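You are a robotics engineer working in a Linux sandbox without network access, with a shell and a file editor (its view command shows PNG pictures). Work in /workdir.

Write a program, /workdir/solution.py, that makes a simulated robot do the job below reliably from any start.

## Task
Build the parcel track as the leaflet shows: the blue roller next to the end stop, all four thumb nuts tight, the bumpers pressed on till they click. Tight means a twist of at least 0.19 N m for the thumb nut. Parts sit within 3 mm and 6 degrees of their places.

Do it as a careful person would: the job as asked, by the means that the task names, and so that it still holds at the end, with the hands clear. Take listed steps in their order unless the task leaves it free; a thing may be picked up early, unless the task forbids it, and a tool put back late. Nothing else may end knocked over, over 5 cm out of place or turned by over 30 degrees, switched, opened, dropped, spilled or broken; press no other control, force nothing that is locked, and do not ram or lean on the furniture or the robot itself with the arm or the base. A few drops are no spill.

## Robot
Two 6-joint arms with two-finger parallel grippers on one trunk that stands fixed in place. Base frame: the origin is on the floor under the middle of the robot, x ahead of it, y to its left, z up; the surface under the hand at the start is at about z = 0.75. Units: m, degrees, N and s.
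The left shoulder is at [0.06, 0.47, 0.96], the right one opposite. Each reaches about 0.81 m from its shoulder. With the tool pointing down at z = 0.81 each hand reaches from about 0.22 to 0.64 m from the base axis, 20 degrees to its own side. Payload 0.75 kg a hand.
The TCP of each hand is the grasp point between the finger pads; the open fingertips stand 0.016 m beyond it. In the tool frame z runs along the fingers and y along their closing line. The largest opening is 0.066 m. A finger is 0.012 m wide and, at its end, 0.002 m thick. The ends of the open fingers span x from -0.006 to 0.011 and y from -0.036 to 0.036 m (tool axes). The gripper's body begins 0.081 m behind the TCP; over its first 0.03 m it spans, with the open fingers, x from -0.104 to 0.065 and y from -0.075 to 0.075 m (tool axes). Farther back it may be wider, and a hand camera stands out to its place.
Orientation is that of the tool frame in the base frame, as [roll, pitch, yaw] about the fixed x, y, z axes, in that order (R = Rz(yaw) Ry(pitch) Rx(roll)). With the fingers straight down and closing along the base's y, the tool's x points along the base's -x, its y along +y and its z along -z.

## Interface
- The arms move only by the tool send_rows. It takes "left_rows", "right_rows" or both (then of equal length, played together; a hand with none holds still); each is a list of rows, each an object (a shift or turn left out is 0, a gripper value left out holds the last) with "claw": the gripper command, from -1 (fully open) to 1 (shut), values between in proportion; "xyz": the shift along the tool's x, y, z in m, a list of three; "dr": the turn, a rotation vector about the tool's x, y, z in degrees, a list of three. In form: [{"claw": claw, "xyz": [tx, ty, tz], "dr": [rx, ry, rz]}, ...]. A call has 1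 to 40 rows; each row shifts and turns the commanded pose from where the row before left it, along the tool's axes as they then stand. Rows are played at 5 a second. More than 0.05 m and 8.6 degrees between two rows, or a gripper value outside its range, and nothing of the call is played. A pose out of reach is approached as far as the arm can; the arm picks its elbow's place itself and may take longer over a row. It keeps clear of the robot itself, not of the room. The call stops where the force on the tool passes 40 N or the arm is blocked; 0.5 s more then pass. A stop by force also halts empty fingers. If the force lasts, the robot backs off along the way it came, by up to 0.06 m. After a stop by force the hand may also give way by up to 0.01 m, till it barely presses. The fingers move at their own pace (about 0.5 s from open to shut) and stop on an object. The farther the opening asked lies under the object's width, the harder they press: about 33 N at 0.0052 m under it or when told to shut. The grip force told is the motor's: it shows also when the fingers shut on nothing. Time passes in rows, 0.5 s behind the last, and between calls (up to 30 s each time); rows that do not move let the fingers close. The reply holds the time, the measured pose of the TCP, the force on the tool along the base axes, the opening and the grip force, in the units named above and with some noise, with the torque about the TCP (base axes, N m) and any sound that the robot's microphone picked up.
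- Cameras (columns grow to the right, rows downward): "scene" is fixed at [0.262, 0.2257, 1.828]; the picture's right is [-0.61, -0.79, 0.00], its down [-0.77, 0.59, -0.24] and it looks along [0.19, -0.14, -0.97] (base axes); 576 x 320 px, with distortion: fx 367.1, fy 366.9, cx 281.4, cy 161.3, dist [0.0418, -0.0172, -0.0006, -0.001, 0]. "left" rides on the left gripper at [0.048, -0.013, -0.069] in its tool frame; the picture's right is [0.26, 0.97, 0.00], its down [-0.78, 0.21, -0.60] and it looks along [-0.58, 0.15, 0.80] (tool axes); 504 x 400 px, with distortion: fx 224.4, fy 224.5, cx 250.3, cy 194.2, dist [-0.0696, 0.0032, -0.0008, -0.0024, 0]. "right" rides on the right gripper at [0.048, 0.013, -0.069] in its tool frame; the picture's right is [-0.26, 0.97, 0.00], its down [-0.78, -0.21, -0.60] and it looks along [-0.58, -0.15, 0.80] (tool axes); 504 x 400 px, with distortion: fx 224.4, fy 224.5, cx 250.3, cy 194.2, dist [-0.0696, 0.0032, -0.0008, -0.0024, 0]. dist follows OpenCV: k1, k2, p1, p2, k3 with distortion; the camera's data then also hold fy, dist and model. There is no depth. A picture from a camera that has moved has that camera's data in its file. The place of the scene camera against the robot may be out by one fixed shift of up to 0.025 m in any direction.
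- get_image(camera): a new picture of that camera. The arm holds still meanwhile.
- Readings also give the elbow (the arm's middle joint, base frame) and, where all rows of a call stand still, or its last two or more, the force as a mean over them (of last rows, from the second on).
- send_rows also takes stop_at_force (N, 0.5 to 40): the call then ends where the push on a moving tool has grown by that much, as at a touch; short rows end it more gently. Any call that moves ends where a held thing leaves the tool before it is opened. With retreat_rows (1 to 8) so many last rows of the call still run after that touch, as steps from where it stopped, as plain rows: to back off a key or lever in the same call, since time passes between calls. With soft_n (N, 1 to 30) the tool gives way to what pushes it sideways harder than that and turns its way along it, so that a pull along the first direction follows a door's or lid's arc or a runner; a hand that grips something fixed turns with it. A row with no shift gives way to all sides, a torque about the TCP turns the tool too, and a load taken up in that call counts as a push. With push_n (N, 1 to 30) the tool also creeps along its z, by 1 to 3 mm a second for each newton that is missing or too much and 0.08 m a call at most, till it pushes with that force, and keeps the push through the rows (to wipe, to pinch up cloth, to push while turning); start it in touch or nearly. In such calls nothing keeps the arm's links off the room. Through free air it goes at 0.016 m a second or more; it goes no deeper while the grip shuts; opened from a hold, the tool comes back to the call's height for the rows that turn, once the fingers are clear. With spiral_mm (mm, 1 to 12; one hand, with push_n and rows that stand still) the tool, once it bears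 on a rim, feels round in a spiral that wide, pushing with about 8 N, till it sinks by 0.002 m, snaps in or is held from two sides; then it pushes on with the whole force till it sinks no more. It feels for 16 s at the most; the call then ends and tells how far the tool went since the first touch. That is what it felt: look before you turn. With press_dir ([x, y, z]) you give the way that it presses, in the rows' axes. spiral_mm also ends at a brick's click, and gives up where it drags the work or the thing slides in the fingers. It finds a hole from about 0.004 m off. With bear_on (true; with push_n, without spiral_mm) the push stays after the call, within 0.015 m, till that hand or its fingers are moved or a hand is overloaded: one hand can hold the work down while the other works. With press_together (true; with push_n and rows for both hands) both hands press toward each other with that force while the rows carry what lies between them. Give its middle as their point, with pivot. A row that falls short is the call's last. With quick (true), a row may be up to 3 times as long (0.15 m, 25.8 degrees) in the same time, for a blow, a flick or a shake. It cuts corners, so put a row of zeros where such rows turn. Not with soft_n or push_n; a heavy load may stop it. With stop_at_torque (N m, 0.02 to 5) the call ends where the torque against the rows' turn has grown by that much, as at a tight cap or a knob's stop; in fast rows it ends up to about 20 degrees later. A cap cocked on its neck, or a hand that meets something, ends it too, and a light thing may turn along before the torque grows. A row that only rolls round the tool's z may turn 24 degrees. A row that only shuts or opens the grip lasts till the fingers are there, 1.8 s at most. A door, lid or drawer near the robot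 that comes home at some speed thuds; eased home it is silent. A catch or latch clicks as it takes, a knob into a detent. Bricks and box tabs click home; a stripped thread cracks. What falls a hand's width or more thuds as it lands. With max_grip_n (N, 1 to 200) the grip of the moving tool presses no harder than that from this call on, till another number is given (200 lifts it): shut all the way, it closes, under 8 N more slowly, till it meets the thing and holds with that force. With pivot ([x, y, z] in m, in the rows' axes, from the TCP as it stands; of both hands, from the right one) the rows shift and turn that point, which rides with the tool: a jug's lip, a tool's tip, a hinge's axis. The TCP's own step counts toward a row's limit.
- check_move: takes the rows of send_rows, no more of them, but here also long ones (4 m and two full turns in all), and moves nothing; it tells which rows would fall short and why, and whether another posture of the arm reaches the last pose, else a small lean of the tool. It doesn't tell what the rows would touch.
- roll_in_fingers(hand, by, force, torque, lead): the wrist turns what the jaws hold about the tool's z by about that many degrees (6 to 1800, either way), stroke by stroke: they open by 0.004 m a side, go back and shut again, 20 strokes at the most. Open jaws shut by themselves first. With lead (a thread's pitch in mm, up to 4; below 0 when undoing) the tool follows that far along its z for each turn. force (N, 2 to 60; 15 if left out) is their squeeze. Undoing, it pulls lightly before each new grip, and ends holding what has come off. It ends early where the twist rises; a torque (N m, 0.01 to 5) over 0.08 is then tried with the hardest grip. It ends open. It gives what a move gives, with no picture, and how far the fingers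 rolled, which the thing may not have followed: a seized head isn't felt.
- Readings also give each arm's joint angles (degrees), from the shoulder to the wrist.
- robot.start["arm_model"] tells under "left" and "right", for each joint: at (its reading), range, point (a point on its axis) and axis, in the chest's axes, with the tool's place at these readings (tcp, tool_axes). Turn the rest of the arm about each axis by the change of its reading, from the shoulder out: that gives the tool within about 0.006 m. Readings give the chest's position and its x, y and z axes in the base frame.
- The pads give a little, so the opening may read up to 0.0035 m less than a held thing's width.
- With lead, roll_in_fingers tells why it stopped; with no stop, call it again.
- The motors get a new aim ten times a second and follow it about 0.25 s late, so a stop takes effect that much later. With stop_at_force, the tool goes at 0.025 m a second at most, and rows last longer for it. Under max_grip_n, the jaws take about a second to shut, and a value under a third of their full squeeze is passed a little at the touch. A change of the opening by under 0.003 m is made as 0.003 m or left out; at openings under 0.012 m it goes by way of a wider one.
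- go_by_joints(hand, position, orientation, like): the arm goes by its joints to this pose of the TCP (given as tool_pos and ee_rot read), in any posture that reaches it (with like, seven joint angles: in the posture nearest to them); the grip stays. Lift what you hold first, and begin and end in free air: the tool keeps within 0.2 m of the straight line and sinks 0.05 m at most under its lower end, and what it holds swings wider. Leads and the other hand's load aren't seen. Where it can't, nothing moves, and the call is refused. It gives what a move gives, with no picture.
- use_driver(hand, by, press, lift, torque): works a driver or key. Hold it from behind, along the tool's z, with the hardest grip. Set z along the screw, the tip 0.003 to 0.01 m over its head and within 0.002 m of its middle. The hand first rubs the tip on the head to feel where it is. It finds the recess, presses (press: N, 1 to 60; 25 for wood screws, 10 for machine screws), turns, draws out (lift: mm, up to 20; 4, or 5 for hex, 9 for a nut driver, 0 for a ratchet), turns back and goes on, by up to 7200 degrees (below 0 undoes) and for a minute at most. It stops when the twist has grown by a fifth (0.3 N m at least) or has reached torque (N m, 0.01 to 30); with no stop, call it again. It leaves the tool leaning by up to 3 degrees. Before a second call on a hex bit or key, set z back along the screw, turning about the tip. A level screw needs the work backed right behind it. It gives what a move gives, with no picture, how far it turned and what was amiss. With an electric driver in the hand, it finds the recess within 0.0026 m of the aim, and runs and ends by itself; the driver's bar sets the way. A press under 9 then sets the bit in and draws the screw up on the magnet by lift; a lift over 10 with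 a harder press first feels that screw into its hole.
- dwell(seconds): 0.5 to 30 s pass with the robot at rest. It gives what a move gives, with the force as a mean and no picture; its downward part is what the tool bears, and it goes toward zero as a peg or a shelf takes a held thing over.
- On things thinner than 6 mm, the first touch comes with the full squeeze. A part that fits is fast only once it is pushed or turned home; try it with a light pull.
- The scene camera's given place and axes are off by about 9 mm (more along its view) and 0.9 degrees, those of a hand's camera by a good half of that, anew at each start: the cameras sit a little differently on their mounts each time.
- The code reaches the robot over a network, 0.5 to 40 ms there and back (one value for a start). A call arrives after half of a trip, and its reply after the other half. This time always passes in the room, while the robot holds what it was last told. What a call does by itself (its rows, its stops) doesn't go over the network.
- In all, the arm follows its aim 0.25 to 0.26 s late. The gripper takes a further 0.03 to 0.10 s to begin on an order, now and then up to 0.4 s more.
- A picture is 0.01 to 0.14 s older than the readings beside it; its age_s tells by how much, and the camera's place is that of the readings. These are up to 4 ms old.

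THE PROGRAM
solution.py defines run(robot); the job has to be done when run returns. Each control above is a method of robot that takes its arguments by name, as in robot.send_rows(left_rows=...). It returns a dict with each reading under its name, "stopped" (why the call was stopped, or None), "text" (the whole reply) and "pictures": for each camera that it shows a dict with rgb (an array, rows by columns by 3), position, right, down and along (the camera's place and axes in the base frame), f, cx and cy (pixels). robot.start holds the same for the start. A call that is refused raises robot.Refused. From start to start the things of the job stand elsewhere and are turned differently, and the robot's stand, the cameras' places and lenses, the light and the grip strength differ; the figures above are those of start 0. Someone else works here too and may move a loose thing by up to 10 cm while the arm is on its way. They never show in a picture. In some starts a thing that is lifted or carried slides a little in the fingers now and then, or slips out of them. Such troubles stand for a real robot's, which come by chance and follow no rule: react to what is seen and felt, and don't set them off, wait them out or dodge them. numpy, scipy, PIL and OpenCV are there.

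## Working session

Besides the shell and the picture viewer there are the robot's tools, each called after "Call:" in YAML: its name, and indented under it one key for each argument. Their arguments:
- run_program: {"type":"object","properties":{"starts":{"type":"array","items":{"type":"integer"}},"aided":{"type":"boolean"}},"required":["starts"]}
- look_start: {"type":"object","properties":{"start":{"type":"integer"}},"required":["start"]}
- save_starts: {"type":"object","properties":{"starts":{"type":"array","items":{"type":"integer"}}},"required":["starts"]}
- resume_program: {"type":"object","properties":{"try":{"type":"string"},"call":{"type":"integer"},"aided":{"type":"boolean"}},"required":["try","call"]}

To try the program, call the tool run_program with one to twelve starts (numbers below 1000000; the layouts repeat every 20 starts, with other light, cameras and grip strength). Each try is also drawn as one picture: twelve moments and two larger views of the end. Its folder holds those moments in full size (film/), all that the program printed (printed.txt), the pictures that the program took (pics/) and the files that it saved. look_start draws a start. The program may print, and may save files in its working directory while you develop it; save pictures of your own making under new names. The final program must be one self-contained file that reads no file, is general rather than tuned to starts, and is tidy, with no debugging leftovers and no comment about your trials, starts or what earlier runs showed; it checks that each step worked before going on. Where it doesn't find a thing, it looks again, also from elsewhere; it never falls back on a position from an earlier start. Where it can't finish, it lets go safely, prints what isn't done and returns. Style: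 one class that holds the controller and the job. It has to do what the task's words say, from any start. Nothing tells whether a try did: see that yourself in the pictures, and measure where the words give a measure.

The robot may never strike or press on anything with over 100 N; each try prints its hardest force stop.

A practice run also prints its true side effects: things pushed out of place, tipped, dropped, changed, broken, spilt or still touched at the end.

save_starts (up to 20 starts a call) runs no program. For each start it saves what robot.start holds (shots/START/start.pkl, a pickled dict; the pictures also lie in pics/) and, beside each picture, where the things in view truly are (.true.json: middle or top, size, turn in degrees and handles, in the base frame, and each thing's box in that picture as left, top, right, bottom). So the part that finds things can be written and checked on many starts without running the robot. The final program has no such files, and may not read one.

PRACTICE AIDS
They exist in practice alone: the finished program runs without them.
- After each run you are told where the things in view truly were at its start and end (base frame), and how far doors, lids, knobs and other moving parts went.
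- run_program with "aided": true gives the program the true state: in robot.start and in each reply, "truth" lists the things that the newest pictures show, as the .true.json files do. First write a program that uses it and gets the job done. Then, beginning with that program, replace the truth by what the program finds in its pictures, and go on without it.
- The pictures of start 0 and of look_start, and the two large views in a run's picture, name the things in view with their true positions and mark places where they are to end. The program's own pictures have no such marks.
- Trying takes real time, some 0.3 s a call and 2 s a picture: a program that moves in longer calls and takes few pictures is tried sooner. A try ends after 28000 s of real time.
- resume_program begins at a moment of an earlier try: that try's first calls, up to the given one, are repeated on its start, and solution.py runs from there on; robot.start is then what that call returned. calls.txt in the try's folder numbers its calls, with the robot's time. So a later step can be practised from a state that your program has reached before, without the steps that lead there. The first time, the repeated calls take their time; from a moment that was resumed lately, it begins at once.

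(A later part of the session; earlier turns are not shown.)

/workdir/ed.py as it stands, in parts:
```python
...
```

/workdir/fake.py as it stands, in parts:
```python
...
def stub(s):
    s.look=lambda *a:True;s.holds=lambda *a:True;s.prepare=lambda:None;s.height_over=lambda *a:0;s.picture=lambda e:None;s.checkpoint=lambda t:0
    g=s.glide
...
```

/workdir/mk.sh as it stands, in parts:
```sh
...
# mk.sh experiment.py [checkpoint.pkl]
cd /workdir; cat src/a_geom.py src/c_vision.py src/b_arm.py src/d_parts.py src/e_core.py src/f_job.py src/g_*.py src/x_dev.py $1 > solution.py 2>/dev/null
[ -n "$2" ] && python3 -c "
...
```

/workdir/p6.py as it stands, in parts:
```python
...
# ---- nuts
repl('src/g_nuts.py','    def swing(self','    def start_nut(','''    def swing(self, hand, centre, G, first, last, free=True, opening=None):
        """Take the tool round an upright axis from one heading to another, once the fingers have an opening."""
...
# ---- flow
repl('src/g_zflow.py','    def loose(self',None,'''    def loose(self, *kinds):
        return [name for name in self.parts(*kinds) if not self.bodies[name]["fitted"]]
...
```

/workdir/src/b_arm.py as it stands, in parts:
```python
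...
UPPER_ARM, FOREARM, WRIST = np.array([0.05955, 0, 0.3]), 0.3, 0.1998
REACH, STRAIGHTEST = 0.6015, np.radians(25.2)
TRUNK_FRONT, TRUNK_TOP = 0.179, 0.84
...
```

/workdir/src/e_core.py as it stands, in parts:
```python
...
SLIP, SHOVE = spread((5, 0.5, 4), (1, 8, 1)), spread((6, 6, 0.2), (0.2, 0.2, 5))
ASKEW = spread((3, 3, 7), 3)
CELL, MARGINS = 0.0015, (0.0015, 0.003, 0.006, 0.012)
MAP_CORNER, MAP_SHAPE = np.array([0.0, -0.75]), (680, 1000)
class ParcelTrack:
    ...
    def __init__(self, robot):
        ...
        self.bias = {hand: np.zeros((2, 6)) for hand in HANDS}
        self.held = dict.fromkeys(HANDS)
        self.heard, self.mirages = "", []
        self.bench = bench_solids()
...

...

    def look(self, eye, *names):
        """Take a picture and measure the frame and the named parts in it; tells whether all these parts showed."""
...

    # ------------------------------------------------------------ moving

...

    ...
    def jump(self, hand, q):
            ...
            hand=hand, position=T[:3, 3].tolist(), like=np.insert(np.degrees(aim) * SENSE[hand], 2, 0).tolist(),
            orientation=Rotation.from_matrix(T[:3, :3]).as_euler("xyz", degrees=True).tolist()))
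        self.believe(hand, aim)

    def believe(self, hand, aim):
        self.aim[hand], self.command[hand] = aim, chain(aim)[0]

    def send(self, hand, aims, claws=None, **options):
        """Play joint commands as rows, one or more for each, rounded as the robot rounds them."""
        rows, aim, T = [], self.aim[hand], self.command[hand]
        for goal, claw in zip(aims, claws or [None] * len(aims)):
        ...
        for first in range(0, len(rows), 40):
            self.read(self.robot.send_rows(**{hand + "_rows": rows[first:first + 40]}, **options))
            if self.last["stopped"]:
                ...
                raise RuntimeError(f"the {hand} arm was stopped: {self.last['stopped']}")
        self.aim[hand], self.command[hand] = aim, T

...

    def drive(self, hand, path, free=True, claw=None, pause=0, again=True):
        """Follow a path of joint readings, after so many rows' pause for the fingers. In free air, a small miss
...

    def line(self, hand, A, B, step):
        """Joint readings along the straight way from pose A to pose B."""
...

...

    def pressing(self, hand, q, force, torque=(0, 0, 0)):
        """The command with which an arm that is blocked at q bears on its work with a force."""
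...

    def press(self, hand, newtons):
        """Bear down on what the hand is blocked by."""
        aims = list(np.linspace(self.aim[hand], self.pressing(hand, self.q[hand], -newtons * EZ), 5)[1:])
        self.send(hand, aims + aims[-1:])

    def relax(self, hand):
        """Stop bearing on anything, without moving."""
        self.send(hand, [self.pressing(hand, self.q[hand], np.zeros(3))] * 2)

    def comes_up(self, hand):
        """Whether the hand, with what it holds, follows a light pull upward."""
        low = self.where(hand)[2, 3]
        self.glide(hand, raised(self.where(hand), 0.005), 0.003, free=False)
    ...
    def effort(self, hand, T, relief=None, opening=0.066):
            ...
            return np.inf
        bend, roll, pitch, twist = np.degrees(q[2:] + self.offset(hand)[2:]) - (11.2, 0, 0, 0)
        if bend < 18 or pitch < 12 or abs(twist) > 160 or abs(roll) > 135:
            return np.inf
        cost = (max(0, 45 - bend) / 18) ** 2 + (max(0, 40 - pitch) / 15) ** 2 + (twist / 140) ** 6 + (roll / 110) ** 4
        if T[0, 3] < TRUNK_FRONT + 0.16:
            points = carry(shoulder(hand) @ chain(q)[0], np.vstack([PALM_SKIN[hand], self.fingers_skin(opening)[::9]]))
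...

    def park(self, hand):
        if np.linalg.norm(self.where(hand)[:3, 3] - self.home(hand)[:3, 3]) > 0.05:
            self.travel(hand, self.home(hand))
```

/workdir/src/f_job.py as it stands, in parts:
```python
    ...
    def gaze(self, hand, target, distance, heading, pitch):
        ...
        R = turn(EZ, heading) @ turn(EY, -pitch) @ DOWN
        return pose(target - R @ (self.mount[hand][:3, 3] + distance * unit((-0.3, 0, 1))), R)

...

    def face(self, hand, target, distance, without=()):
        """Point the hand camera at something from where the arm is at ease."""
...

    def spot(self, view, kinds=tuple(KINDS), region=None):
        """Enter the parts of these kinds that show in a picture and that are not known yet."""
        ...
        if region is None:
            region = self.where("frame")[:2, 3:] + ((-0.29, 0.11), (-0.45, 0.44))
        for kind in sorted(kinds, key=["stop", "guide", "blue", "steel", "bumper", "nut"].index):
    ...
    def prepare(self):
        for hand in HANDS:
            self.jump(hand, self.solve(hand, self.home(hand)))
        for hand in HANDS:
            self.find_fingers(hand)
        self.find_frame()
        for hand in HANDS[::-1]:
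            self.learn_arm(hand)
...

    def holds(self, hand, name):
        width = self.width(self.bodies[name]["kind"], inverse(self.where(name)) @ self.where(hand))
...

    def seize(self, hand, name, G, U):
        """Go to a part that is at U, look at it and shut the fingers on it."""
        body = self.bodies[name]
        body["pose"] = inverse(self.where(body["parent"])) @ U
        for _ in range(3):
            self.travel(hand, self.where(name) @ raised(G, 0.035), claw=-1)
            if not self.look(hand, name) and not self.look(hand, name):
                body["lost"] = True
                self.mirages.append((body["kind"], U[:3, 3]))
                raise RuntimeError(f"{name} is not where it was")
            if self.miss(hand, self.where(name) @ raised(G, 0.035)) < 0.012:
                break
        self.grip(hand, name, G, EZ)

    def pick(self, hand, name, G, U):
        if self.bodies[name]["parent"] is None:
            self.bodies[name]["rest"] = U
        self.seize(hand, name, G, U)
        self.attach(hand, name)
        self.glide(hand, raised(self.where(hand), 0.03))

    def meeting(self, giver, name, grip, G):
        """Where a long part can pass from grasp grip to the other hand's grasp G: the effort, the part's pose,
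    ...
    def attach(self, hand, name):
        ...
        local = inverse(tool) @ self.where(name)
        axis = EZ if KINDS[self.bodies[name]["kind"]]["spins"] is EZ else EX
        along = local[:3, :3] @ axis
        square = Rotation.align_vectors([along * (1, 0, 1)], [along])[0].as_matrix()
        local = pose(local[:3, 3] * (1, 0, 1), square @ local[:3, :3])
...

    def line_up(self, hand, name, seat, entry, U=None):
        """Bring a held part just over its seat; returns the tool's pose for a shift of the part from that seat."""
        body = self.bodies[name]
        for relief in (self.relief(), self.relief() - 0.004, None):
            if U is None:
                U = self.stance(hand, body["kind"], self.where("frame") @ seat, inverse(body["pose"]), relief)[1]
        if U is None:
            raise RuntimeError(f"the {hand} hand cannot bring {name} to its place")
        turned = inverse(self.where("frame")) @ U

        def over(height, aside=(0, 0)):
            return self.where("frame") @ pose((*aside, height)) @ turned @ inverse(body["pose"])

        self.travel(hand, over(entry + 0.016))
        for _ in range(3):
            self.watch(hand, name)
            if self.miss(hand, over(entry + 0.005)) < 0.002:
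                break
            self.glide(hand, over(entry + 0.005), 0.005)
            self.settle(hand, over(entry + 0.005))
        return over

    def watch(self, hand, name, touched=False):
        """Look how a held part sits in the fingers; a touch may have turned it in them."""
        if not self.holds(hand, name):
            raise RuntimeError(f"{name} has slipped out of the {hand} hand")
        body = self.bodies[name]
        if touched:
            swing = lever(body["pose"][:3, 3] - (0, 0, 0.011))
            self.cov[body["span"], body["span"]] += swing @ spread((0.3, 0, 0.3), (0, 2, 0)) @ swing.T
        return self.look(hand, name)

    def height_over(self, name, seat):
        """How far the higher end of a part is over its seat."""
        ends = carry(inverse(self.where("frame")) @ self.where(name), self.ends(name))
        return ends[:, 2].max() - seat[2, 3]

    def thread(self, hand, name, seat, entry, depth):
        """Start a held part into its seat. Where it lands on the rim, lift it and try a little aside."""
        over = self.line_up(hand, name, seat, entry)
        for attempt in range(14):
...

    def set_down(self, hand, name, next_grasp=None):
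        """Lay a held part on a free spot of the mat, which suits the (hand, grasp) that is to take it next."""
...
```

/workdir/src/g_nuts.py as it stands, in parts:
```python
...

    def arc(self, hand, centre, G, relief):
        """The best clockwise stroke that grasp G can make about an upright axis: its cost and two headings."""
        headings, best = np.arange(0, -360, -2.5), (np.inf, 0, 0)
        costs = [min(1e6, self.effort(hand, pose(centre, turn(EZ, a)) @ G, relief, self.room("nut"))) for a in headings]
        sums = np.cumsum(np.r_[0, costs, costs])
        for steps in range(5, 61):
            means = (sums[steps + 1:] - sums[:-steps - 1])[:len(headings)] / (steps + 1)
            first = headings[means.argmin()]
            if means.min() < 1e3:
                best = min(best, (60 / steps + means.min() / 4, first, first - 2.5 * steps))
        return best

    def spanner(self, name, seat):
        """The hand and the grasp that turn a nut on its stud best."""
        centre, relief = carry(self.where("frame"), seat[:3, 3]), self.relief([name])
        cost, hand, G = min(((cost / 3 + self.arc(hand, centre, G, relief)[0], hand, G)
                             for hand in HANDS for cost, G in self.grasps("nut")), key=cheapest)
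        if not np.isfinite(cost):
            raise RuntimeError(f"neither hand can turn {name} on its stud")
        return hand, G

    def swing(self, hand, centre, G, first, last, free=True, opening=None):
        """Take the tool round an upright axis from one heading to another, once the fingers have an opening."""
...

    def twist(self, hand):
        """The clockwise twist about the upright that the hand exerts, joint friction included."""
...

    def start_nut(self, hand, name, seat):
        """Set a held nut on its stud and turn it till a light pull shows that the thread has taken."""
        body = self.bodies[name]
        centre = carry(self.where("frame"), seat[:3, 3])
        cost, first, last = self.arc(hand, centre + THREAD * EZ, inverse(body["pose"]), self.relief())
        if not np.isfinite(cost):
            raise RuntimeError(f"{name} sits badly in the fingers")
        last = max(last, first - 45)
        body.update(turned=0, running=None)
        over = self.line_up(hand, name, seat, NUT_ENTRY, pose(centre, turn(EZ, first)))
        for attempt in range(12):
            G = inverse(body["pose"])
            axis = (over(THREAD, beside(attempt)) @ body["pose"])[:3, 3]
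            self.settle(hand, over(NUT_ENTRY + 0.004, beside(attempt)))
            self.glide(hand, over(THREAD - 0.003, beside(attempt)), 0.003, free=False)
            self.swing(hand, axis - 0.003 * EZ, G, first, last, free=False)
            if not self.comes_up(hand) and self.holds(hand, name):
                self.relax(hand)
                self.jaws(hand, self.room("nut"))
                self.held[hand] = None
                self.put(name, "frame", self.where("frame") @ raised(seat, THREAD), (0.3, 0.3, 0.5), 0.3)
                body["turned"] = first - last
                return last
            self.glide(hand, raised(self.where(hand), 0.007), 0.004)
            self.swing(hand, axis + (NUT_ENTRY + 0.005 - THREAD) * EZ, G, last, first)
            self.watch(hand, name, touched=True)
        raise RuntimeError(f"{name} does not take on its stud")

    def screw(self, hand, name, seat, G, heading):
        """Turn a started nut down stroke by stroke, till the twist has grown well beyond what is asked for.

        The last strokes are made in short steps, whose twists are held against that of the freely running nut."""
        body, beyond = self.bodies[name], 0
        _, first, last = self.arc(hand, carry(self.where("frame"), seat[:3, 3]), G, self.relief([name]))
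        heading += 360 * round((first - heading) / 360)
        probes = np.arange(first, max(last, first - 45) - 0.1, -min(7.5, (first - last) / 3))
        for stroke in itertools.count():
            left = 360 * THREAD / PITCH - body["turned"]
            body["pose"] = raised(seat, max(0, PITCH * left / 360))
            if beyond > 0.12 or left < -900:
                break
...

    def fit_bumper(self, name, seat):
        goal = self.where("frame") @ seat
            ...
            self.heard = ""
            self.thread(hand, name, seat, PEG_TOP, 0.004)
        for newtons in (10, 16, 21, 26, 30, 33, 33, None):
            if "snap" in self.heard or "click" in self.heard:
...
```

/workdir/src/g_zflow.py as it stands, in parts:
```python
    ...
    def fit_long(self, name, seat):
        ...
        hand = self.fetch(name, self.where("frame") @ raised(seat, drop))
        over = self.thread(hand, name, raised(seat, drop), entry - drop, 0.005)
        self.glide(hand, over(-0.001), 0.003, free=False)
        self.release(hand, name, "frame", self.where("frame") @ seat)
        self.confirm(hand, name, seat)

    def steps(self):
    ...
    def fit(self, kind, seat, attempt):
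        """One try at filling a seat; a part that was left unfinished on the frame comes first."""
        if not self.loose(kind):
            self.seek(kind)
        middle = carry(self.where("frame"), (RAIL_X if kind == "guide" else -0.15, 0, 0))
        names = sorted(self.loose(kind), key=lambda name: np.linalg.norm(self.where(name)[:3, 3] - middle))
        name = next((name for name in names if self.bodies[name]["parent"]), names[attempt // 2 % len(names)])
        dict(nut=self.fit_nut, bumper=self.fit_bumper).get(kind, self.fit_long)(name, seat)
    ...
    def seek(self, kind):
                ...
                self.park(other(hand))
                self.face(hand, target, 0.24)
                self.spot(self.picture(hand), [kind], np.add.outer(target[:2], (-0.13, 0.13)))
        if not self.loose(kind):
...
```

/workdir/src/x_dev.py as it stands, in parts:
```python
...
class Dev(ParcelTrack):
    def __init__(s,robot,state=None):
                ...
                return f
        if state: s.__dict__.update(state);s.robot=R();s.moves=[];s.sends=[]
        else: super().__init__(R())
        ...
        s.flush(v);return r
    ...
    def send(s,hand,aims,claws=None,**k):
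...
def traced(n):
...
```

```bash
cd /workdir && cat > p7.py <<'E'
from ed import *
C='src/e_core.py';J='src/f_job.py';N='src/g_nuts.py';Z='src/g_zflow.py';P='src/d_parts.py';B='src/b_arm.py';X='src/x_dev.py'
sub(B,'REACH, STRAIGHTEST = 0.6015, np.radians(25.2)','REACH, STRAIGHTEST, STRAIGHT = 0.6015, np.radians(25.2), 11.2')
sub(C,'        self.held = dict.fromkeys(HANDS)\n        self.heard, self.mirages = "", []',
 '        self.held, self.adrift = dict.fromkeys(HANDS), dict.fromkeys(HANDS, False)\n        self.heard, self.mirages, self.frame_seen = "", [], False')
repl(C,'    def look(self','    # ------------------------------------------------------------ moving','''    def look(self, eye, name=None, wary=True):
        """Take a picture and measure the frame and a part in it; tells how much of the part matched."""
        view = self.picture(eye)
        self.measure(view, "frame")
        self.frame_seen |= view["fit"]["share"] > 0.33
        doubt = None if not wary else SLIP if name in self.held.values() else SHOVE
        return name and self.measure(view, name, doubt=doubt)

''')
sub(C,'''degrees=True).tolist()))
        self.believe(hand, aim)
''','''degrees=True).tolist()))
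        self.believe(hand, aim)
        self.adrift[hand] = False
''')
repl(C,'    def send(self','        rows, aim, T','''    def send(self, hand, aims, claws=None, free=True):
        """Play joint commands as rows, one or more for each, rounded as the robot rounds them.

        Being stopped is a failure only where the way should have been free."""
''')
repl(C,'''            self.read(self.robot.send_rows''','        self.aim[hand], self.command[hand] = aim, T','''            self.read(self.robot.send_rows(**{hand + "_rows": rows[first:first + 40]}))
            self.adrift[hand] |= bool(self.last["stopped"]) or "out of reach" in self.last["text"]
            if self.last["stopped"]:
                self.believe(hand, self.q[hand])
                if free:
                    raise RuntimeError(f"the {hand} arm was stopped: {self.last['stopped']}")
                return
''')
repl(C,'    def drive(self','    def line(self','''    def drive(self, hand, path, free=True, claw=None, pause=0):
        """Follow a path of joint readings, after so many rows' pause for the fingers. In free air, the miss tells
        the joints' friction or, once the robot has cut a command short, what the arm is commanded to."""
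        aims, way = self.lead(hand, path)
        aims = [self.aim[hand]] * pause + aims + aims[-1:]
        self.send(hand, aims, [claw] * len(aims), free)
        miss = (self.q[hand] - path[-1]) * (way != 0)
        if free and self.adrift[hand]:
            self.believe(hand, self.aim[hand] + 0.8 * miss)
        elif free and np.degrees(path[-1][2]) > STRAIGHT + 22:
            self.bias[hand] += np.clip(miss, -0.009, 0.009) * np.where(way > 0, [[0.3], [0.12]], [[0.12], [0.3]])
            self.bias[hand] = np.clip(self.bias[hand], -0.03, 0.03)

''')
repl(C,'    def pressing(self','    def comes_up','''    def press(self, hand, newtons):
        """Bear down on what the hand is blocked by, and ease what it feels of a sideways push."""
        felt = np.r_[self.last[hand + "_contact_force"], self.last[hand + "_torque"]]
        excess = (felt - np.r_[newtons * EZ, 0, 0, 0]) * (0.6, 0.6, 1, 0.3, 0.3, 0.3)
        aims = list(self.aim[hand] + np.outer((0.35, 0.7, 1, 1), chain(self.q[hand])[1].T @ excess / STIFFNESS))
        self.send(hand, aims, free=False)

    def relax(self, hand):
        """Stop bearing on anything, without moving."""
        self.send(hand, [self.q[hand] - self.band(hand, self.q[hand]).mean(0)] * 2, free=False)

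''')
sub(C,'''        bend, roll, pitch, twist = np.degrees(q[2:] + self.offset(hand)[2:]) - (11.2, 0, 0, 0)
        if bend < 18 or pitch < 12 or abs(twist) > 160 or abs(roll) > 135:
            return np.inf
        cost = (max(0, 45 - bend) / 18) ** 2 + (max(0, 40 - pitch) / 15) ** 2 + (twist / 140) ** 6 + (roll / 110) ** 4
''','''        bend, roll, pitch, twist = np.degrees(q[2:]) - (STRAIGHT, 0, 0, 0)
        if bend < 19.5 or pitch < 12 or abs(twist) > 160 or abs(roll) > 135:
            return np.inf
        cost = (max(0, 45 - bend) / 18) ** 2 + (max(0, 28 - bend) / 2.5) ** 2
        cost += (max(0, 40 - pitch) / 15) ** 2 + (twist / 140) ** 6 + (roll / 110) ** 4
''')
sub(C,'''            self.travel(hand, self.home(hand))
''','''            self.travel(hand, self.home(hand))
        if self.adrift[hand]:
            self.jump(hand, self.solve(hand, self.home(hand)))
''')
# ---- job
sub(J,'distance * unit((-0.3, 0, 1))), R)','distance * LINE_OF_SIGHT), R)')
sub(C,'ASKEW = spread((3, 3, 7), 3)','ASKEW = spread((3, 3, 7), 3)\nLINE_OF_SIGHT = unit((-0.3, 0, 1))')
repl(J,'    def face(self','    def spot(self','''    def face(self, hand, target, distance, axis=EZ, without=()):
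        """Point the hand camera at something, across a level axis if one is given, from where the arm is at ease
        and clear of the other hand. Tells the pose taken, which differs from those without, or None."""
        relief, tool, gripper = self.relief(), self.where(other(hand)), self.gripper(other(hand))
        cloud, options = np.vstack([self.fingers_skin(0.066)[::6], PALM_SKIN[hand][::2]]), []
        for more, heading, pitch in itertools.product((0, 0.03, 0.06, 0.1), range(-120, 121, 15), range(0, 61, 12)):
            T = self.gaze(hand, target, distance + more, heading, pitch)
            ray = T[:3, :3] @ LINE_OF_SIGHT
            if SIDE[hand] * ray[1] < 0.2 and all(ray @ U[:3, :3] @ LINE_OF_SIGHT < 0.9 for U in without):
                cost = 30 * more + 15 * (ray[:2] @ axis[:2]) ** 2 + 12 * (ray[2] + 0.62) ** 2
                options.append((cost + self.effort(hand, T), T))
        for cost, T in sorted(options, key=cheapest):
            if np.isfinite(cost) and self.effort(hand, T, relief) < self.effort(hand, T) + 0.5:
                way = [self.tool_at(hand, q) for q in np.linspace(self.solve(hand, T), self.q[hand], 8)[:5]]
                if all(gap(gripper, carry(inverse(raised(tool, height)) @ U, cloud)) > 0.03
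                       for U in way for height in (0, -0.04, 0.02)):
                    self.travel(hand, T, claw=-1)
                    return T

''')
sub(J,'((-0.29, 0.11), (-0.45, 0.44))','((-0.262, 0.11), (-0.44, 0.44))')
repl(J,'    def seize(self','    def pick(self','''    def seize(self, hand, name, G, U):
        """Go to a part that is at U, look at it, from the side too if it shows badly, and shut the fingers on it."""
        body, poses = self.bodies[name], []
        body["pose"] = inverse(self.where(body["parent"])) @ U
        self.travel(hand, U @ raised(G, 0.035), claw=-1)
        seen = self.look(hand, name)
        while seen < 0.5 and len(poses) < 2:
            T = self.face(hand, self.where(name)[:3, 3], 0.16, self.axis(name), poses)
            if T is None:
                break
            poses.append(T)
            seen = max(seen, self.look(hand, name))
        if not seen:
            body["lost"] = True
            self.mirages.append((body["kind"], U[:3, 3]))
            raise RuntimeError(f"{name} is not where it was")
        if self.miss(hand, self.where(name) @ raised(G, 0.035)) > 0.012:
            self.travel(hand, self.where(name) @ raised(G, 0.035))
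            self.look(hand, name)
        self.grip(hand, name, G, EZ)

''')
sub(J,'''    def holds(self''','''    def axis(self, name):
        """The direction of a long part's length, or of a round part's bore."""
        return self.where(name)[:3, 2 if KINDS[self.bodies[name]["kind"]]["spins"] is EZ else 0]

    def holds(self''')
sub(J,'''        axis = EZ if KINDS[self.bodies[name]["kind"]]["spins"] is EZ else EX
        along = local[:3, :3] @ axis
''','''        along = self.axis(name) @ tool[:3, :3]
''')
repl(J,'    def line_up(self','    def set_down(self','''    def line_up(self, hand, name, seat, entry, U=None):
        """Bring a held part just over its seat; returns the tool's pose for a shift of the part from that seat.

        The other hand's camera comes to watch a long part from the side."""
        body = self.bodies[name]
        for relief in (self.relief(), self.relief() - 0.004, None):
            if U is None:
                U = self.stance(hand, body["kind"], self.where("frame") @ seat, inverse(body["pose"]), relief)[1]
        if U is None:
            raise RuntimeError(f"the {hand} hand cannot bring {name} to its place")
        turned = inverse(self.where("frame")) @ U

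        def over(height, aside=(0, 0)):
            return self.where("frame") @ pose((*aside, height)) @ turned @ inverse(body["pose"])

        self.travel(hand, over(entry + 0.016))
        if KINDS[body["kind"]]["spins"] is not EZ:
            self.face(other(hand), self.landmark(other(hand), name, seat), 0.17, self.axis(name))
        self.frame_seen = False
        for attempt in range(3):
            self.watch(hand, name)
            if self.miss(hand, over(entry + 0.006)) < 0.002:
                break
            if not attempt:
                self.settle(hand, over(entry + 0.013), 0.003, 1)
            self.glide(hand, over(entry + 0.006), 0.005)
            self.settle(hand, over(entry + 0.006))
        if not self.frame_seen:
            raise RuntimeError("the frame is not where it was")
        return over

    def landmark(self, hand, name, seat):
        """The point to look at when a part goes into its seat: its middle or, of a guide, the hand's own end."""
        own_end = SIDE[hand] * STUD_Y * (self.bodies[name]["kind"] == "guide")
        return carry(self.where("frame"), seat[:3, 3] + (0, own_end, 0.01))

    def at_home(self, hand):
        return np.linalg.norm(self.where(hand)[:3, 3] - self.home(hand)[:3, 3]) < 0.05

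    def watch(self, hand, name, touched=False):
        """Look how a held part sits in the fingers and over the frame; a touch may have turned it in them."""
        if not self.holds(hand, name):
            raise RuntimeError(f"{name} has slipped out of the {hand} hand")
        body, attended = self.bodies[name], not self.at_home(other(hand))
        if touched or attended:
            swing = lever(body["pose"][:3, 3] - (0, 0, 0.011))
            play = spread((1, 0, 0.7) if attended else (0.3, 0, 0.3), (0, 2 if touched else 1, 0))
            self.cov[body["span"], body["span"]] += swing @ play @ swing.T
        from_aside = attended and self.look(other(hand), name)
        self.look(hand, name, wary=not from_aside)

    def height_over(self, name, seat):
        """How far the higher end of a part is over its seat."""
        ends = carry(inverse(self.where("frame")) @ self.where(name), self.ends(name))
        return ends[:, 2].max() - seat[2, 3]

    def lower(self, hand, name, seat, over, height, aside):
        """Whether a held part goes down to a height over its seat."""
        self.glide(hand, over(height - 0.0045, aside), 0.004, free=False)
        self.watch(hand, name, touched=True)
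        return self.height_over(name, seat) < height

    def thread(self, hand, name, seat, entry, heights):
        """Lower a held part into its seat by stages. Where it lands on the rim, lift it and try a little aside."""
        over = self.line_up(hand, name, seat, entry)
        for attempt in range(14):
            self.settle(hand, over(entry + 0.004, beside(attempt)), 0.001)
            if all(self.lower(hand, name, seat, over, height, beside(attempt) * (height == heights[0]))
                   for height in heights):
                return
            self.glide(hand, raised(self.where(hand), entry + 0.004 - self.height_over(name, seat)), 0.005, free=False)
            self.glide(hand, over(entry + 0.008), 0.005)
            self.watch(hand, name, touched=True)
        raise RuntimeError(f"{name} does not go into its place")

    def sits(self, name, seat):
        """Whether both ends of a part are at their places in a seat."""
        ends = carry(inverse(seat) @ inverse(self.where("frame")) @ self.where(name), self.ends(name))
        if KINDS[self.bodies[name]["kind"]]["spins"] is EZ:
            return np.linalg.norm(ends.mean(0)) < 0.004
        return (np.abs(np.abs(ends) - np.abs(self.ends(name))) < (0.004, 0.003, 0.0027)).all()

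    def confirm(self, hand, name, seat):
        """See that a part sits in its seat, if need be from other sides too."""
        if not self.at_home(other(hand)):
            hand = other(hand)
        poses, seated = [], self.where("frame") @ seat
        for attempt in range(3):
            if attempt:
                self.park(other(hand))
                T = self.face(hand, self.landmark(hand, name, seat), 0.15, self.axis(name), poses)
                poses += [] if T is None else [T]
            view = self.picture(hand)
            self.measure(view, "frame")
            self.put(name, "frame", self.where("frame") @ seat, 1.0, 0.6)
            if self.measure(view, name, 0.45, ASKEW):
                seated = self.where(name)
                if self.sits(name, seat):
                    self.put(name, "frame", self.where("frame") @ seat, 1.0, 0.6)
                    self.bodies[name]["fitted"] = True
                    return
        self.put(name, "frame", seated, 3, 2)
        raise RuntimeError(f"{name} does not sit in its place")

''')
sub(C,'''        if np.linalg.norm(self.where(hand)[:3, 3] - self.home(hand)[:3, 3]) > 0.05:
''','''        if not self.at_home(hand):
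''')
sub(J,'''    def at_home(self, hand):
        return np.linalg.norm(self.where(hand)[:3, 3] - self.home(hand)[:3, 3]) < 0.05

''','')
sub(C,'    def park(self','''    def at_home(self, hand):
        return np.linalg.norm(self.where(hand)[:3, 3] - self.home(hand)[:3, 3]) < 0.05

    def park(self''')
# ---- nuts
repl(N,'    def arc(self','    def spanner','''    def arc(self, hand, centre, G, relief):
        """The best clockwise stroke that grasp G can make about an upright axis: its cost, its first and last
        heading, and those of its easiest stretch."""
        headings, best = np.arange(0, -720, -2.5), (np.inf, 0, 0)
        costs = [min(1e6, self.effort(hand, pose(centre, turn(EZ, a)) @ G, relief, self.room("nut")))
                 for a in headings[:144]]
        sums = np.cumsum(np.r_[0, costs, costs])

        def means(steps):
            return (sums[steps + 1:] - sums[:-steps - 1]) / (steps + 1)

        for steps in range(5, 61):
            first = means(steps)[:144].argmin()
            if means(steps)[first] < 1e3:
                best = min(best, (60 / steps + means(steps)[first] / 4, first, steps))
        cost, first, steps = best
        fewer = min(steps, 18)
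        easy = first + means(fewer)[first:first + steps - fewer + 1].argmin()
        return cost, headings[[first, first + steps]], headings[[easy, easy + fewer]]

''')
repl(N,'    def swing(self','    def twist(self','''    def heading(self, hand, G, near):
        """The heading, as near to a given one as whole turns allow, that the hand gives a nut held with grasp G."""
        R = self.where(hand)[:3, :3] @ G[:3, :3].T
        return near + (np.degrees(np.arctan2(R[1, 0], R[0, 0])) - near + 180) % 360 - 180

    def swing(self, hand, centre, G, last, free=True, opening=None):
        """Take the tool round an upright axis to a heading, once the fingers have an opening.
        Tells how far it went clockwise."""
        first = self.heading(hand, G, last)
        path = [self.solve(hand, pose(centre, turn(EZ, heading)) @ G)
                for heading in np.linspace(first, last, int(abs(last - first) / 7.9) + 2)[1:]]
        path = [q for q in path if q is not None]
        if not path:
            raise RuntimeError(f"the {hand} arm cannot make the stroke")
        if opening is None:
            self.drive(hand, path, free)
        else:
            self.drive(hand, path, free, claw_for(opening), pause=2)
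        return first - self.heading(hand, G, last)

''')
repl(N,'    def start_nut(self','    def fit_bumper(self','''    def start_nut(self, hand, name, seat):
        """Set a held nut on its stud and turn it till a light pull shows that the thread has taken."""
        body = self.bodies[name]
        centre = carry(self.where("frame"), seat[:3, 3])
        cost, _, (first, last) = self.arc(hand, centre + THREAD * EZ, inverse(body["pose"]), self.relief())
        if not np.isfinite(cost):
            raise RuntimeError(f"{name} sits badly in the fingers")
        over = self.line_up(hand, name, seat, NUT_ENTRY, pose(centre, turn(EZ, first)))
        for attempt in range(12):
            G = inverse(body["pose"])
            axis = (over(THREAD, beside(attempt)) @ body["pose"])[:3, 3]
            self.settle(hand, over(NUT_ENTRY + 0.004, beside(attempt)))
            self.glide(hand, over(THREAD - 0.003, beside(attempt)), 0.003, free=False)
            body.update(turned=self.swing(hand, axis - 0.003 * EZ, G, last, free=False), running=None)
            if not self.comes_up(hand) and self.holds(hand, name):
                self.relax(hand)
                self.jaws(hand, self.room("nut"))
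                self.held[hand] = None
                return self.put(name, "frame", self.where("frame") @ raised(seat, THREAD), (0.3, 0.3, 0.5), 0.3)
            self.glide(hand, raised(self.where(hand), 0.007), 0.004)
            self.swing(hand, axis + (NUT_ENTRY + 0.005 - THREAD) * EZ, G, first)
            self.watch(hand, name, touched=True)
        raise RuntimeError(f"{name} does not take on its stud")

    def screw(self, hand, name, seat, G):
        """Turn a started nut down stroke by stroke, till the twist has grown well beyond what is asked for.

        The last strokes are made in short steps, whose twists are held against that of the freely running nut."""
        body, beyond = self.bodies[name], 0
        _, wide, easy = self.arc(hand, carry(self.where("frame"), seat[:3, 3]), G, self.relief([name]))
        for stroke in range(250):
            left = 360 * THREAD / PITCH - body["turned"]
            body["pose"] = raised(seat, max(0, PITCH * left / 360))
            if beyond > 0.12 or left < -900:
                break
            probing = left < (70 if body["running"] is not None else 600)
            first, last = easy if probing else wide
            self.swing(hand, self.where(name)[:3, 3], G, first, opening=self.room("nut"))
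            if stroke % (1 + int(200 / (wide[0] - wide[1]))) == 0:
                self.jostle()
                self.look(hand)
            centre, twists = self.where(name)[:3, 3], []
            self.settle(hand, pose(centre, turn(EZ, first)) @ G, 0.0015, 2)
            steps = max(3, int(np.ceil((first - last) / 7.5)))
            for heading in np.linspace(first, last, steps + 1)[1:] if probing else [max(last, first - left + 55)]:
                body["turned"] += self.swing(hand, centre, G, heading, free=False, opening=None if twists else 0)
                if not self.holds(hand, name):
                    raise RuntimeError(f"{name} is not between the fingers")
                twists.append(self.twist(hand))
                if probing and body["running"] is not None:
                    beyond += max(0, twists[-1] - body["running"] - TIGHT)
                if beyond > 0.12:
                    break
            if probing and body["running"] is None:
                body["running"] = np.percentile(twists, 75)
        self.jaws(hand, self.room("nut"))
        self.glide(hand, raised(self.where(hand), 0.03), 0.006)
        if beyond <= 0.12:
            raise RuntimeError(f"{name} does not get tight")

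    def fit_nut(self, name, seat):
        hand, G = self.spanner(name, seat)
        if self.bodies[name]["parent"] == "frame":
            heading = self.arc(hand, carry(self.where("frame"), seat[:3, 3]), G, self.relief([name]))[2][0]
            self.seize(hand, name, G, pose(self.where(name)[:3, 3], turn(EZ, heading)))
        else:
            self.take(hand, name, G)
            self.start_nut(hand, name, seat)
        self.screw(hand, name, seat, G)
        self.confirm(hand, name, seat)

''')
sub(N,'PEG_TOP, 0.004)','PEG_TOP, [PEG_TOP - 0.0035])')
sub(N,'(10, 16, 21, 26, 30, 33, 33, None)','(10, 16, 21, 25, 28, 31, 33, 35, 35, None)')
sub(Z,'''        over = self.thread(hand, name, raised(seat, drop), entry - drop, 0.005)
        self.glide(hand, over(-0.001), 0.003, free=False)
        self.release(hand, name, "frame", self.where("frame") @ seat)
        self.confirm(hand, name, seat)
''','''        heights = [entry - drop - 0.005, 0.0035]
        self.thread(hand, name, raised(seat, drop), entry - drop, heights[heights[0] < 0.006:])
        self.release(hand, name, "frame", self.where("frame") @ seat)
        self.confirm(hand, name, seat)
        self.park(other(hand))
''')
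sub(Z,'names[attempt // 2 % len(names)]','names[attempt % len(names)]')
sub(Z,'''        if not self.loose(kind):
            self.seek(kind)
        middle''','''        for hand in HANDS:
            if self.adrift[hand]:
                self.park(hand)
        if not self.loose(kind):
            self.seek(kind)
        middle''')
sub(Z,'''                self.face(hand, target, 0.24)
''','''                self.face(hand, target, 0.24)
''')
# ---- dev
sub(X,"def drive(s,hand,path,free=True,claw=None,pause=0,again=True):","def drive(s,hand,path,free=True,claw=None,pause=0):")
sub(X,"super().drive(hand,path,free,claw,pause,again)","super().drive(hand,path,free,claw,pause)")
sub(X,"def send(s,hand,aims,claws=None,**k):","def send(s,hand,aims,claws=None,free=True):")
sub(X,"super().send(hand,aims,claws,**k)","super().send(hand,aims,claws,free)")
sub(X,'''    def look(s,eye,*names):
        r=super().look(eye,*names)
        if not names:''','''    def look(s,eye,name=None,wary=True):
        r=super().look(eye,name,wary)
        if not name:''')
sub(X,"        if n=='spanner'","        if n=='face': s.log('    face',a[0],*(('dist %.0f'%(1e3*np.linalg.norm(carry(r,s.mount[a[0]][:3,3])-a[1])),np.round(r[:3,:3]@LINE_OF_SIGHT,2),np.round(np.degrees(s.q[a[0]]))) if r is not None else ('NONE',)))\n        if n=='sits': s.log('    sits',r,np.round(1e3*(np.abs(carry(inverse(a[1])@inverse(s.where('frame'))@s.where(a[0]),s.ends(a[0])))-np.abs(s.ends(a[0]))).ravel(),1))\n        if n=='spanner'")
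sub(X,"arc_ misfit","sits")
sub(X,"s.arc(r[0],carry(s.where('frame'),a[1][:3,3]),r[1],s.relief([a[0]])))","*s.arc(r[0],carry(s.where('frame'),a[1][:3,3]),r[1],s.relief([a[0]])))")
sub('fake.py',"s.look=lambda *a:True;","s.look=lambda *a,**k:setattr(s,'frame_seen',True) or 1;")
E
python3 p7.py && ./mk.sh e12.py && (python3 fake.py 13 7 & python3 fake.py 10 2; wait)
```

```text
all done
13 cpu 35 sim 1681 688
all done
10 cpu 39 sim 1364 486
all done
7 cpu 41 sim 1379 492
all done
2 cpu 39 sim 1633 621
```

```bash
cd /workdir && for n in 13 7 10 2; do echo == $n; grep -E "  face |spanner .* lean" /tmp/fk/log$n.txt | sed -E 's/ +/ /g' | cut -d' ' -f3- | cut -c1-140; done
```

```text
== 13
face right dist 200 [ 0.23 0.87 -0.43] [ 26. 52. 57. 49. 48. -75.]
face right dist 230 [ 0.23 0.87 -0.43] [ 28. 51. 55. 47. 48. -71.]
face right dist 230 [ 0.23 0.87 -0.43] [ 32. 58. 41. 41. 50. -61.]
face right dist 230 [ 0.25 0.94 -0.23] [ 33. 61. 46. 64. 40. -81.]
face right dist 270 [ 0.25 0.94 -0.23] [ 35. 59. 49. 64. 39. -81.]
face left dist 230 [ 0.23 -0.87 -0.43] [-26. 47. 62. -50. 48. 76.]
face left dist 230 [ 0.23 -0.87 -0.43] [-30. 52. 51. -45. 48. 68.]
face left dist 270 [ 0.23 -0.87 -0.43] [-31. 50. 51. -42. 50. 63.]
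face right dist 170 [ 0.9 0. -0.43] [ 45. 54. 46. -43. 50. 65.]
face right dist 170 [ 0.8 0. -0.61] [ 53. 35. 76. -37. 52. 72.]
spanner right lean 55.0 [-0.0059 0. 0.0102] 7.626179415235917 [-322.5 -345. ] [-322.5 -345. ]
spanner right lean 30.0 [-0.0023 0. 0.0124] 1.303466484377883 [-257.5 -380. ] [-267.5 -312.5]
spanner left lean 45.0 [-0.0046 0. 0.0113] 2.0473102715649025 [-342.5 -427.5] [-380. -425.]
spanner left lean 0.0 [0.0025 0. 0.012 ] 1.029918522413698 [-325. -475.] [-425. -470.]
== 7
face right dist 200 [ 0. 0.8 -0.61] [ 25. 28. 91. 42. 53. -89.]
face right dist 170 [-0.23 0.87 -0.43] [ 26. 45. 72. 54. 65. -104.]
face right dist 230 [ 0. 0.9 -0.43] [ 26. 32. 91. 60. 51. -101.]
face right dist 230 [ 0. 0.9 -0.43] [ 31. 36. 84. 58. 49. -94.]
face right dist 230 [ 0. 0.9 -0.43] [ 36. 40. 75. 55. 47. -87.]
face left dist 230 [ 0. -0.9 -0.43] [-39. 43. 69. -52. 47. 81.]
face left dist 230 [ 0. -0.9 -0.43] [-42. 50. 56. -47. 49. 72.]
face left dist 200 [ 0. -0.97 -0.23] [-45. 61. 45. -63. 44. 82.]
face left dist 170 [ 0.8 0. -0.61] [-52. 32. 80. 37. 50. -71.]
face left dist 170 [ 0.9 0. -0.43] [ -75. 22. 108. 62. 54. -115.]
spanner right lean 5.0 [0.0017 0. 0.0122] 1.0392959169951863 [-245. -395.] [-252.5 -297.5]
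spanner right lean 0.0 [0.0025 0. 0.012 ] 1.0227665614153518 [-240. -390.] [-250. -295.]
spanner left lean 25.0 [-0.0015 0. 0.0125] 1.2363066104266396 [-335. -465.] [-407.5 -452.5]
spanner left lean 0.0 [0.0025 0. 0.012 ] 1.0227685049634243 [-335. -485.] [-425. -470.]
== 10
face right dist 200 [ 0. 0.9 -0.43] [ 25. 33. 92. 61. 50. -104.]
face right dist 230 [ 0. 0.8 -0.61] [ 33. 33. 78. 38. 54. -76.]
face right dist 230 [ 0. 0.9 -0.43] [ 32. 36. 83. 58. 48. -93.]
face right dist 230 [ 0. 0.9 -0.43] [ 36. 41. 74. 54. 47. -86.]
face right dist 230 [ 0. 0.9 -0.43] [ 40. 47. 63. 50. 48. -77.]
face right dist 230 [ 0. 0.9 -0.43] [ 44. 55. 47. 44. 50. -67.]
face left dist 230 [ 0. -0.9 -0.43] [-34. 37. 80. -57. 48. 91.]
face left dist 230 [ 0. -0.9 -0.43] [-38. 41. 70. -52. 48. 81.]
face right dist 170 [ 0.8 0. -0.61] [ 53. 35. 74. -36. 53. 71.]
face right dist 170 [ 0.9 0. -0.43] [ 75. 25. 103. -61. 56. 113.]
spanner right lean 30.0 [-0.0023 0. 0.0124] 1.3158857742499332 [-257.5 -380. ] [-267.5 -312.5]
spanner right lean 0.0 [0.0025 0. 0.012 ] 1.0227685385979102 [-232.5 -382.5] [-250. -295.]
spanner left lean 5.0 [0.0017 0. 0.0122] 1.030668319035016 [-330. -480.] [-422.5 -467.5]
spanner left lean 0.0 [0.0025 0. 0.012 ] 1.0227637865626422 [-327.5 -477.5] [-425. -470.]
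== 2
face right dist 230 [ 0.21 0.77 -0.61] [ 27. 51. 44. 30. 62. -57.]
face right dist 230 [ 0.23 0.87 -0.43] [ 28. 50. 57. 48. 48. -72.]
face right dist 230 [ 0.23 0.87 -0.43] [ 32. 57. 44. 42. 49. -63.]
face left dist 230 [ 0.23 -0.87 -0.43] [-26. 48. 59. -49. 48. 74.]
face left dist 230 [ 0.23 -0.87 -0.43] [-30. 54. 48. -44. 49. 65.]
face left dist 270 [ 0.23 -0.87 -0.43] [-32. 52. 48. -42. 49. 62.]
face left dist 270 [ 0.25 -0.94 -0.23] [-33. 56. 55. -67. 39. 86.]
face left dist 270 [ 0.25 -0.94 -0.23] [-36. 62. 40. -57. 40. 71.]
face left dist 170 [ 0.9 0. -0.43] [-43. 50. 55. 45. 46. -67.]
face left dist 170 [ 0.8 0. -0.61] [-52. 32. 81. 38. 49. -73.]
spanner right lean 40.0 [-0.0039 0. 0.0118] 2.6330811276373867 [-300. -365.] [-312.5 -357.5]
spanner right lean 5.0 [0.0017 0. 0.0122] 1.0375492941878248 [-245. -395.] [-250. -295.]
spanner left lean 55.0 [-0.0059 0. 0.0102] 3.554049227641718 [ -7.5 -57.5] [-10. -55.]
spanner left lean 25.0 [-0.0015 0. 0.0125] 1.2178015632912367 [-332.5 -467.5] [-410. -455.]
```

```bash
cd /workdir && python3 - <<'E'
from ed import *
sub('src/x_dev.py',"if state: s.__dict__.update(state);","if state: s.adrift=dict.fromkeys(HANDS,False);s.__dict__.update(state);")
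E
cat > e14.py <<'E'
def experiment(s):
    k=s.k
    for kind,seat in s.todo[k:k+4]: s.accomplish(kind,seat)
    print('done')
E
./mk.sh e14.py runs/021_start42/ck_06.pkl
```

```text
resume at call 204
```

Call:
resume_program:
  try: "runs/021_start42"
  call: 204
  aided: true

```text
start 42: the program ran to its end; ended at 430 s after 3 calls; force stops 0; side effects: none; picture: runs/022_start42/film.png
truly, at the start (base frame, m): steel roller middle [0.599, 0.295, 0.771], turned 0.0 degrees; steel roller middle [0.395, 0.295, 0.771], turned 0.0 degrees; steel roller middle [0.65, 0.295, 0.771], turned 0.0 degrees; steel roller middle [0.446, 0.295, 0.771], turned 0.0 degrees; steel roller middle [0.701, 0.295, 0.771], turned 0.0 degrees; steel roller middle [0.548, 0.295, 0.771], turned 0.0 degrees; brake roller middle [0.497, 0.295, 0.771], turned 0.0 degrees; end stop middle [0.55, -0.43, 0.789], turned -90.0 degrees; side guide middle [0.472, -0.05, 0.765], turned -90.0 degrees; side guide middle [0.416, -0.03, 0.765], turned -90.0 degrees; entry bumper middle [0.665, -0.3, 0.769], turned -90.0 degrees; thumb nut middle [0.58, -0.3, 0.767], turned -90.0 degrees; thumb nut middle [0.58, -0.362, 0.767], turned -90.0 degrees; entry bumper middle [0.665, -0.362, 0.769], turned -90.0 degrees; thumb nut middle [0.505, -0.3, 0.767], turned -90.0 degrees; thumb nut middle [0.489, -0.384, 0.767], turned -19.0 degrees
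truly, at the end (base frame, m): steel roller middle [0.612, -0.04, 0.796], turned -90.0 degrees; steel roller middle [0.612, 0.052, 0.796], turned -90.0 degrees; steel roller middle [0.612, -0.087, 0.796], turned -90.0 degrees; steel roller middle [0.612, 0.006, 0.796], turned -90.0 degrees; steel roller middle [0.612, -0.131, 0.796], turned -90.0 degrees; steel roller middle [0.612, 0.098, 0.796], turned -90.0 degrees; brake roller middle [0.497, 0.295, 0.771], turned 0.0 degrees; end stop middle [0.55, -0.43, 0.789], turned -90.0 degrees; side guide middle [0.472, -0.05, 0.765], turned -90.0 degrees; side guide middle [0.416, -0.03, 0.765], turned -90.0 degrees; entry bumper middle [0.665, -0.3, 0.769], turned -90.0 degrees; thumb nut middle [0.58, -0.3, 0.767], turned -90.0 degrees; thumb nut middle [0.58, -0.362, 0.767], turned -90.0 degrees; entry bumper middle [0.665, -0.362, 0.769], turned -90.0 degrees; thumb nut middle [0.505, -0.3, 0.767], turned -90.0 degrees; thumb nut middle [0.489, -0.384, 0.767], turned -19.0 degrees
AttributeError: 'Dev' object has no attribute 'frame_seen'
```

```bash
cd /workdir && sed -i 's/if state: s.adrift=dict.fromkeys(HANDS,False);/if state: s.adrift=dict.fromkeys(HANDS,False);s.frame_seen=False;/' src/x_dev.py && ./mk.sh e14.py runs/021_start42/ck_06.pkl
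```

```text
resume at call 204
```

Call:
resume_program:
  try: "runs/021_start42"
  call: 204
  aided: true

```text
start 42: the program ran to its end; ended at 691 s after 148 calls; force stops 0; side effects: none; picture: runs/023_start42/film.png
truly, at the start (base frame, m): steel roller middle [0.599, 0.295, 0.771], turned 0.0 degrees; steel roller middle [0.395, 0.295, 0.771], turned 0.0 degrees; steel roller middle [0.65, 0.295, 0.771], turned 0.0 degrees; steel roller middle [0.446, 0.295, 0.771], turned 0.0 degrees; steel roller middle [0.701, 0.295, 0.771], turned 0.0 degrees; steel roller middle [0.548, 0.295, 0.771], turned 0.0 degrees; brake roller middle [0.497, 0.295, 0.771], turned 0.0 degrees; end stop middle [0.55, -0.43, 0.789], turned -90.0 degrees; side guide middle [0.472, -0.05, 0.765], turned -90.0 degrees; side guide middle [0.416, -0.03, 0.765], turned -90.0 degrees; entry bumper middle [0.665, -0.3, 0.769], turned -90.0 degrees; thumb nut middle [0.58, -0.3, 0.767], turned -90.0 degrees; thumb nut middle [0.58, -0.362, 0.767], turned -90.0 degrees; entry bumper middle [0.665, -0.362, 0.769], turned -90.0 degrees; thumb nut middle [0.505, -0.3, 0.767], turned -90.0 degrees; thumb nut middle [0.489, -0.384, 0.767], turned -19.0 degrees
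truly, at the end (base frame, m): steel roller middle [0.612, -0.04, 0.796], turned -90.0 degrees; steel roller middle [0.612, 0.053, 0.796], turned -90.0 degrees; steel roller middle [0.612, -0.087, 0.796], turned -90.0 degrees; steel roller middle [0.612, 0.006, 0.796], turned -90.0 degrees; steel roller middle [0.612, -0.131, 0.796], turned -90.0 degrees; steel roller middle [0.612, 0.098, 0.796], turned -90.0 degrees; brake roller middle [0.612, -0.177, 0.796], turned -90.0 degrees; end stop middle [0.611, -0.222, 0.809], turned -90.0 degrees; side guide middle [0.687, -0.041, 0.811], turned -90.0 degrees; side guide middle [0.533, -0.041, 0.811], turned -90.0 degrees; entry bumper middle [0.665, -0.3, 0.769], turned -90.0 degrees; thumb nut middle [0.58, -0.362, 0.767], turned -90.0 degrees; entry bumper middle [0.665, -0.362, 0.769], turned -90.0 degrees; thumb nut middle [0.505, -0.3, 0.767], turned -90.0 degrees; track kit board middle [0.55, -0.04, 0.769], turned -90.0 degrees; track frame middle [0.61, -0.04, 0.792], turned -90.0 degrees
truly, parts that move: left drawer of the table slides from 0 (shut) to 310 (open) mm: 0 at the start, 0 to 0 on the way, 0 at the end
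done
```

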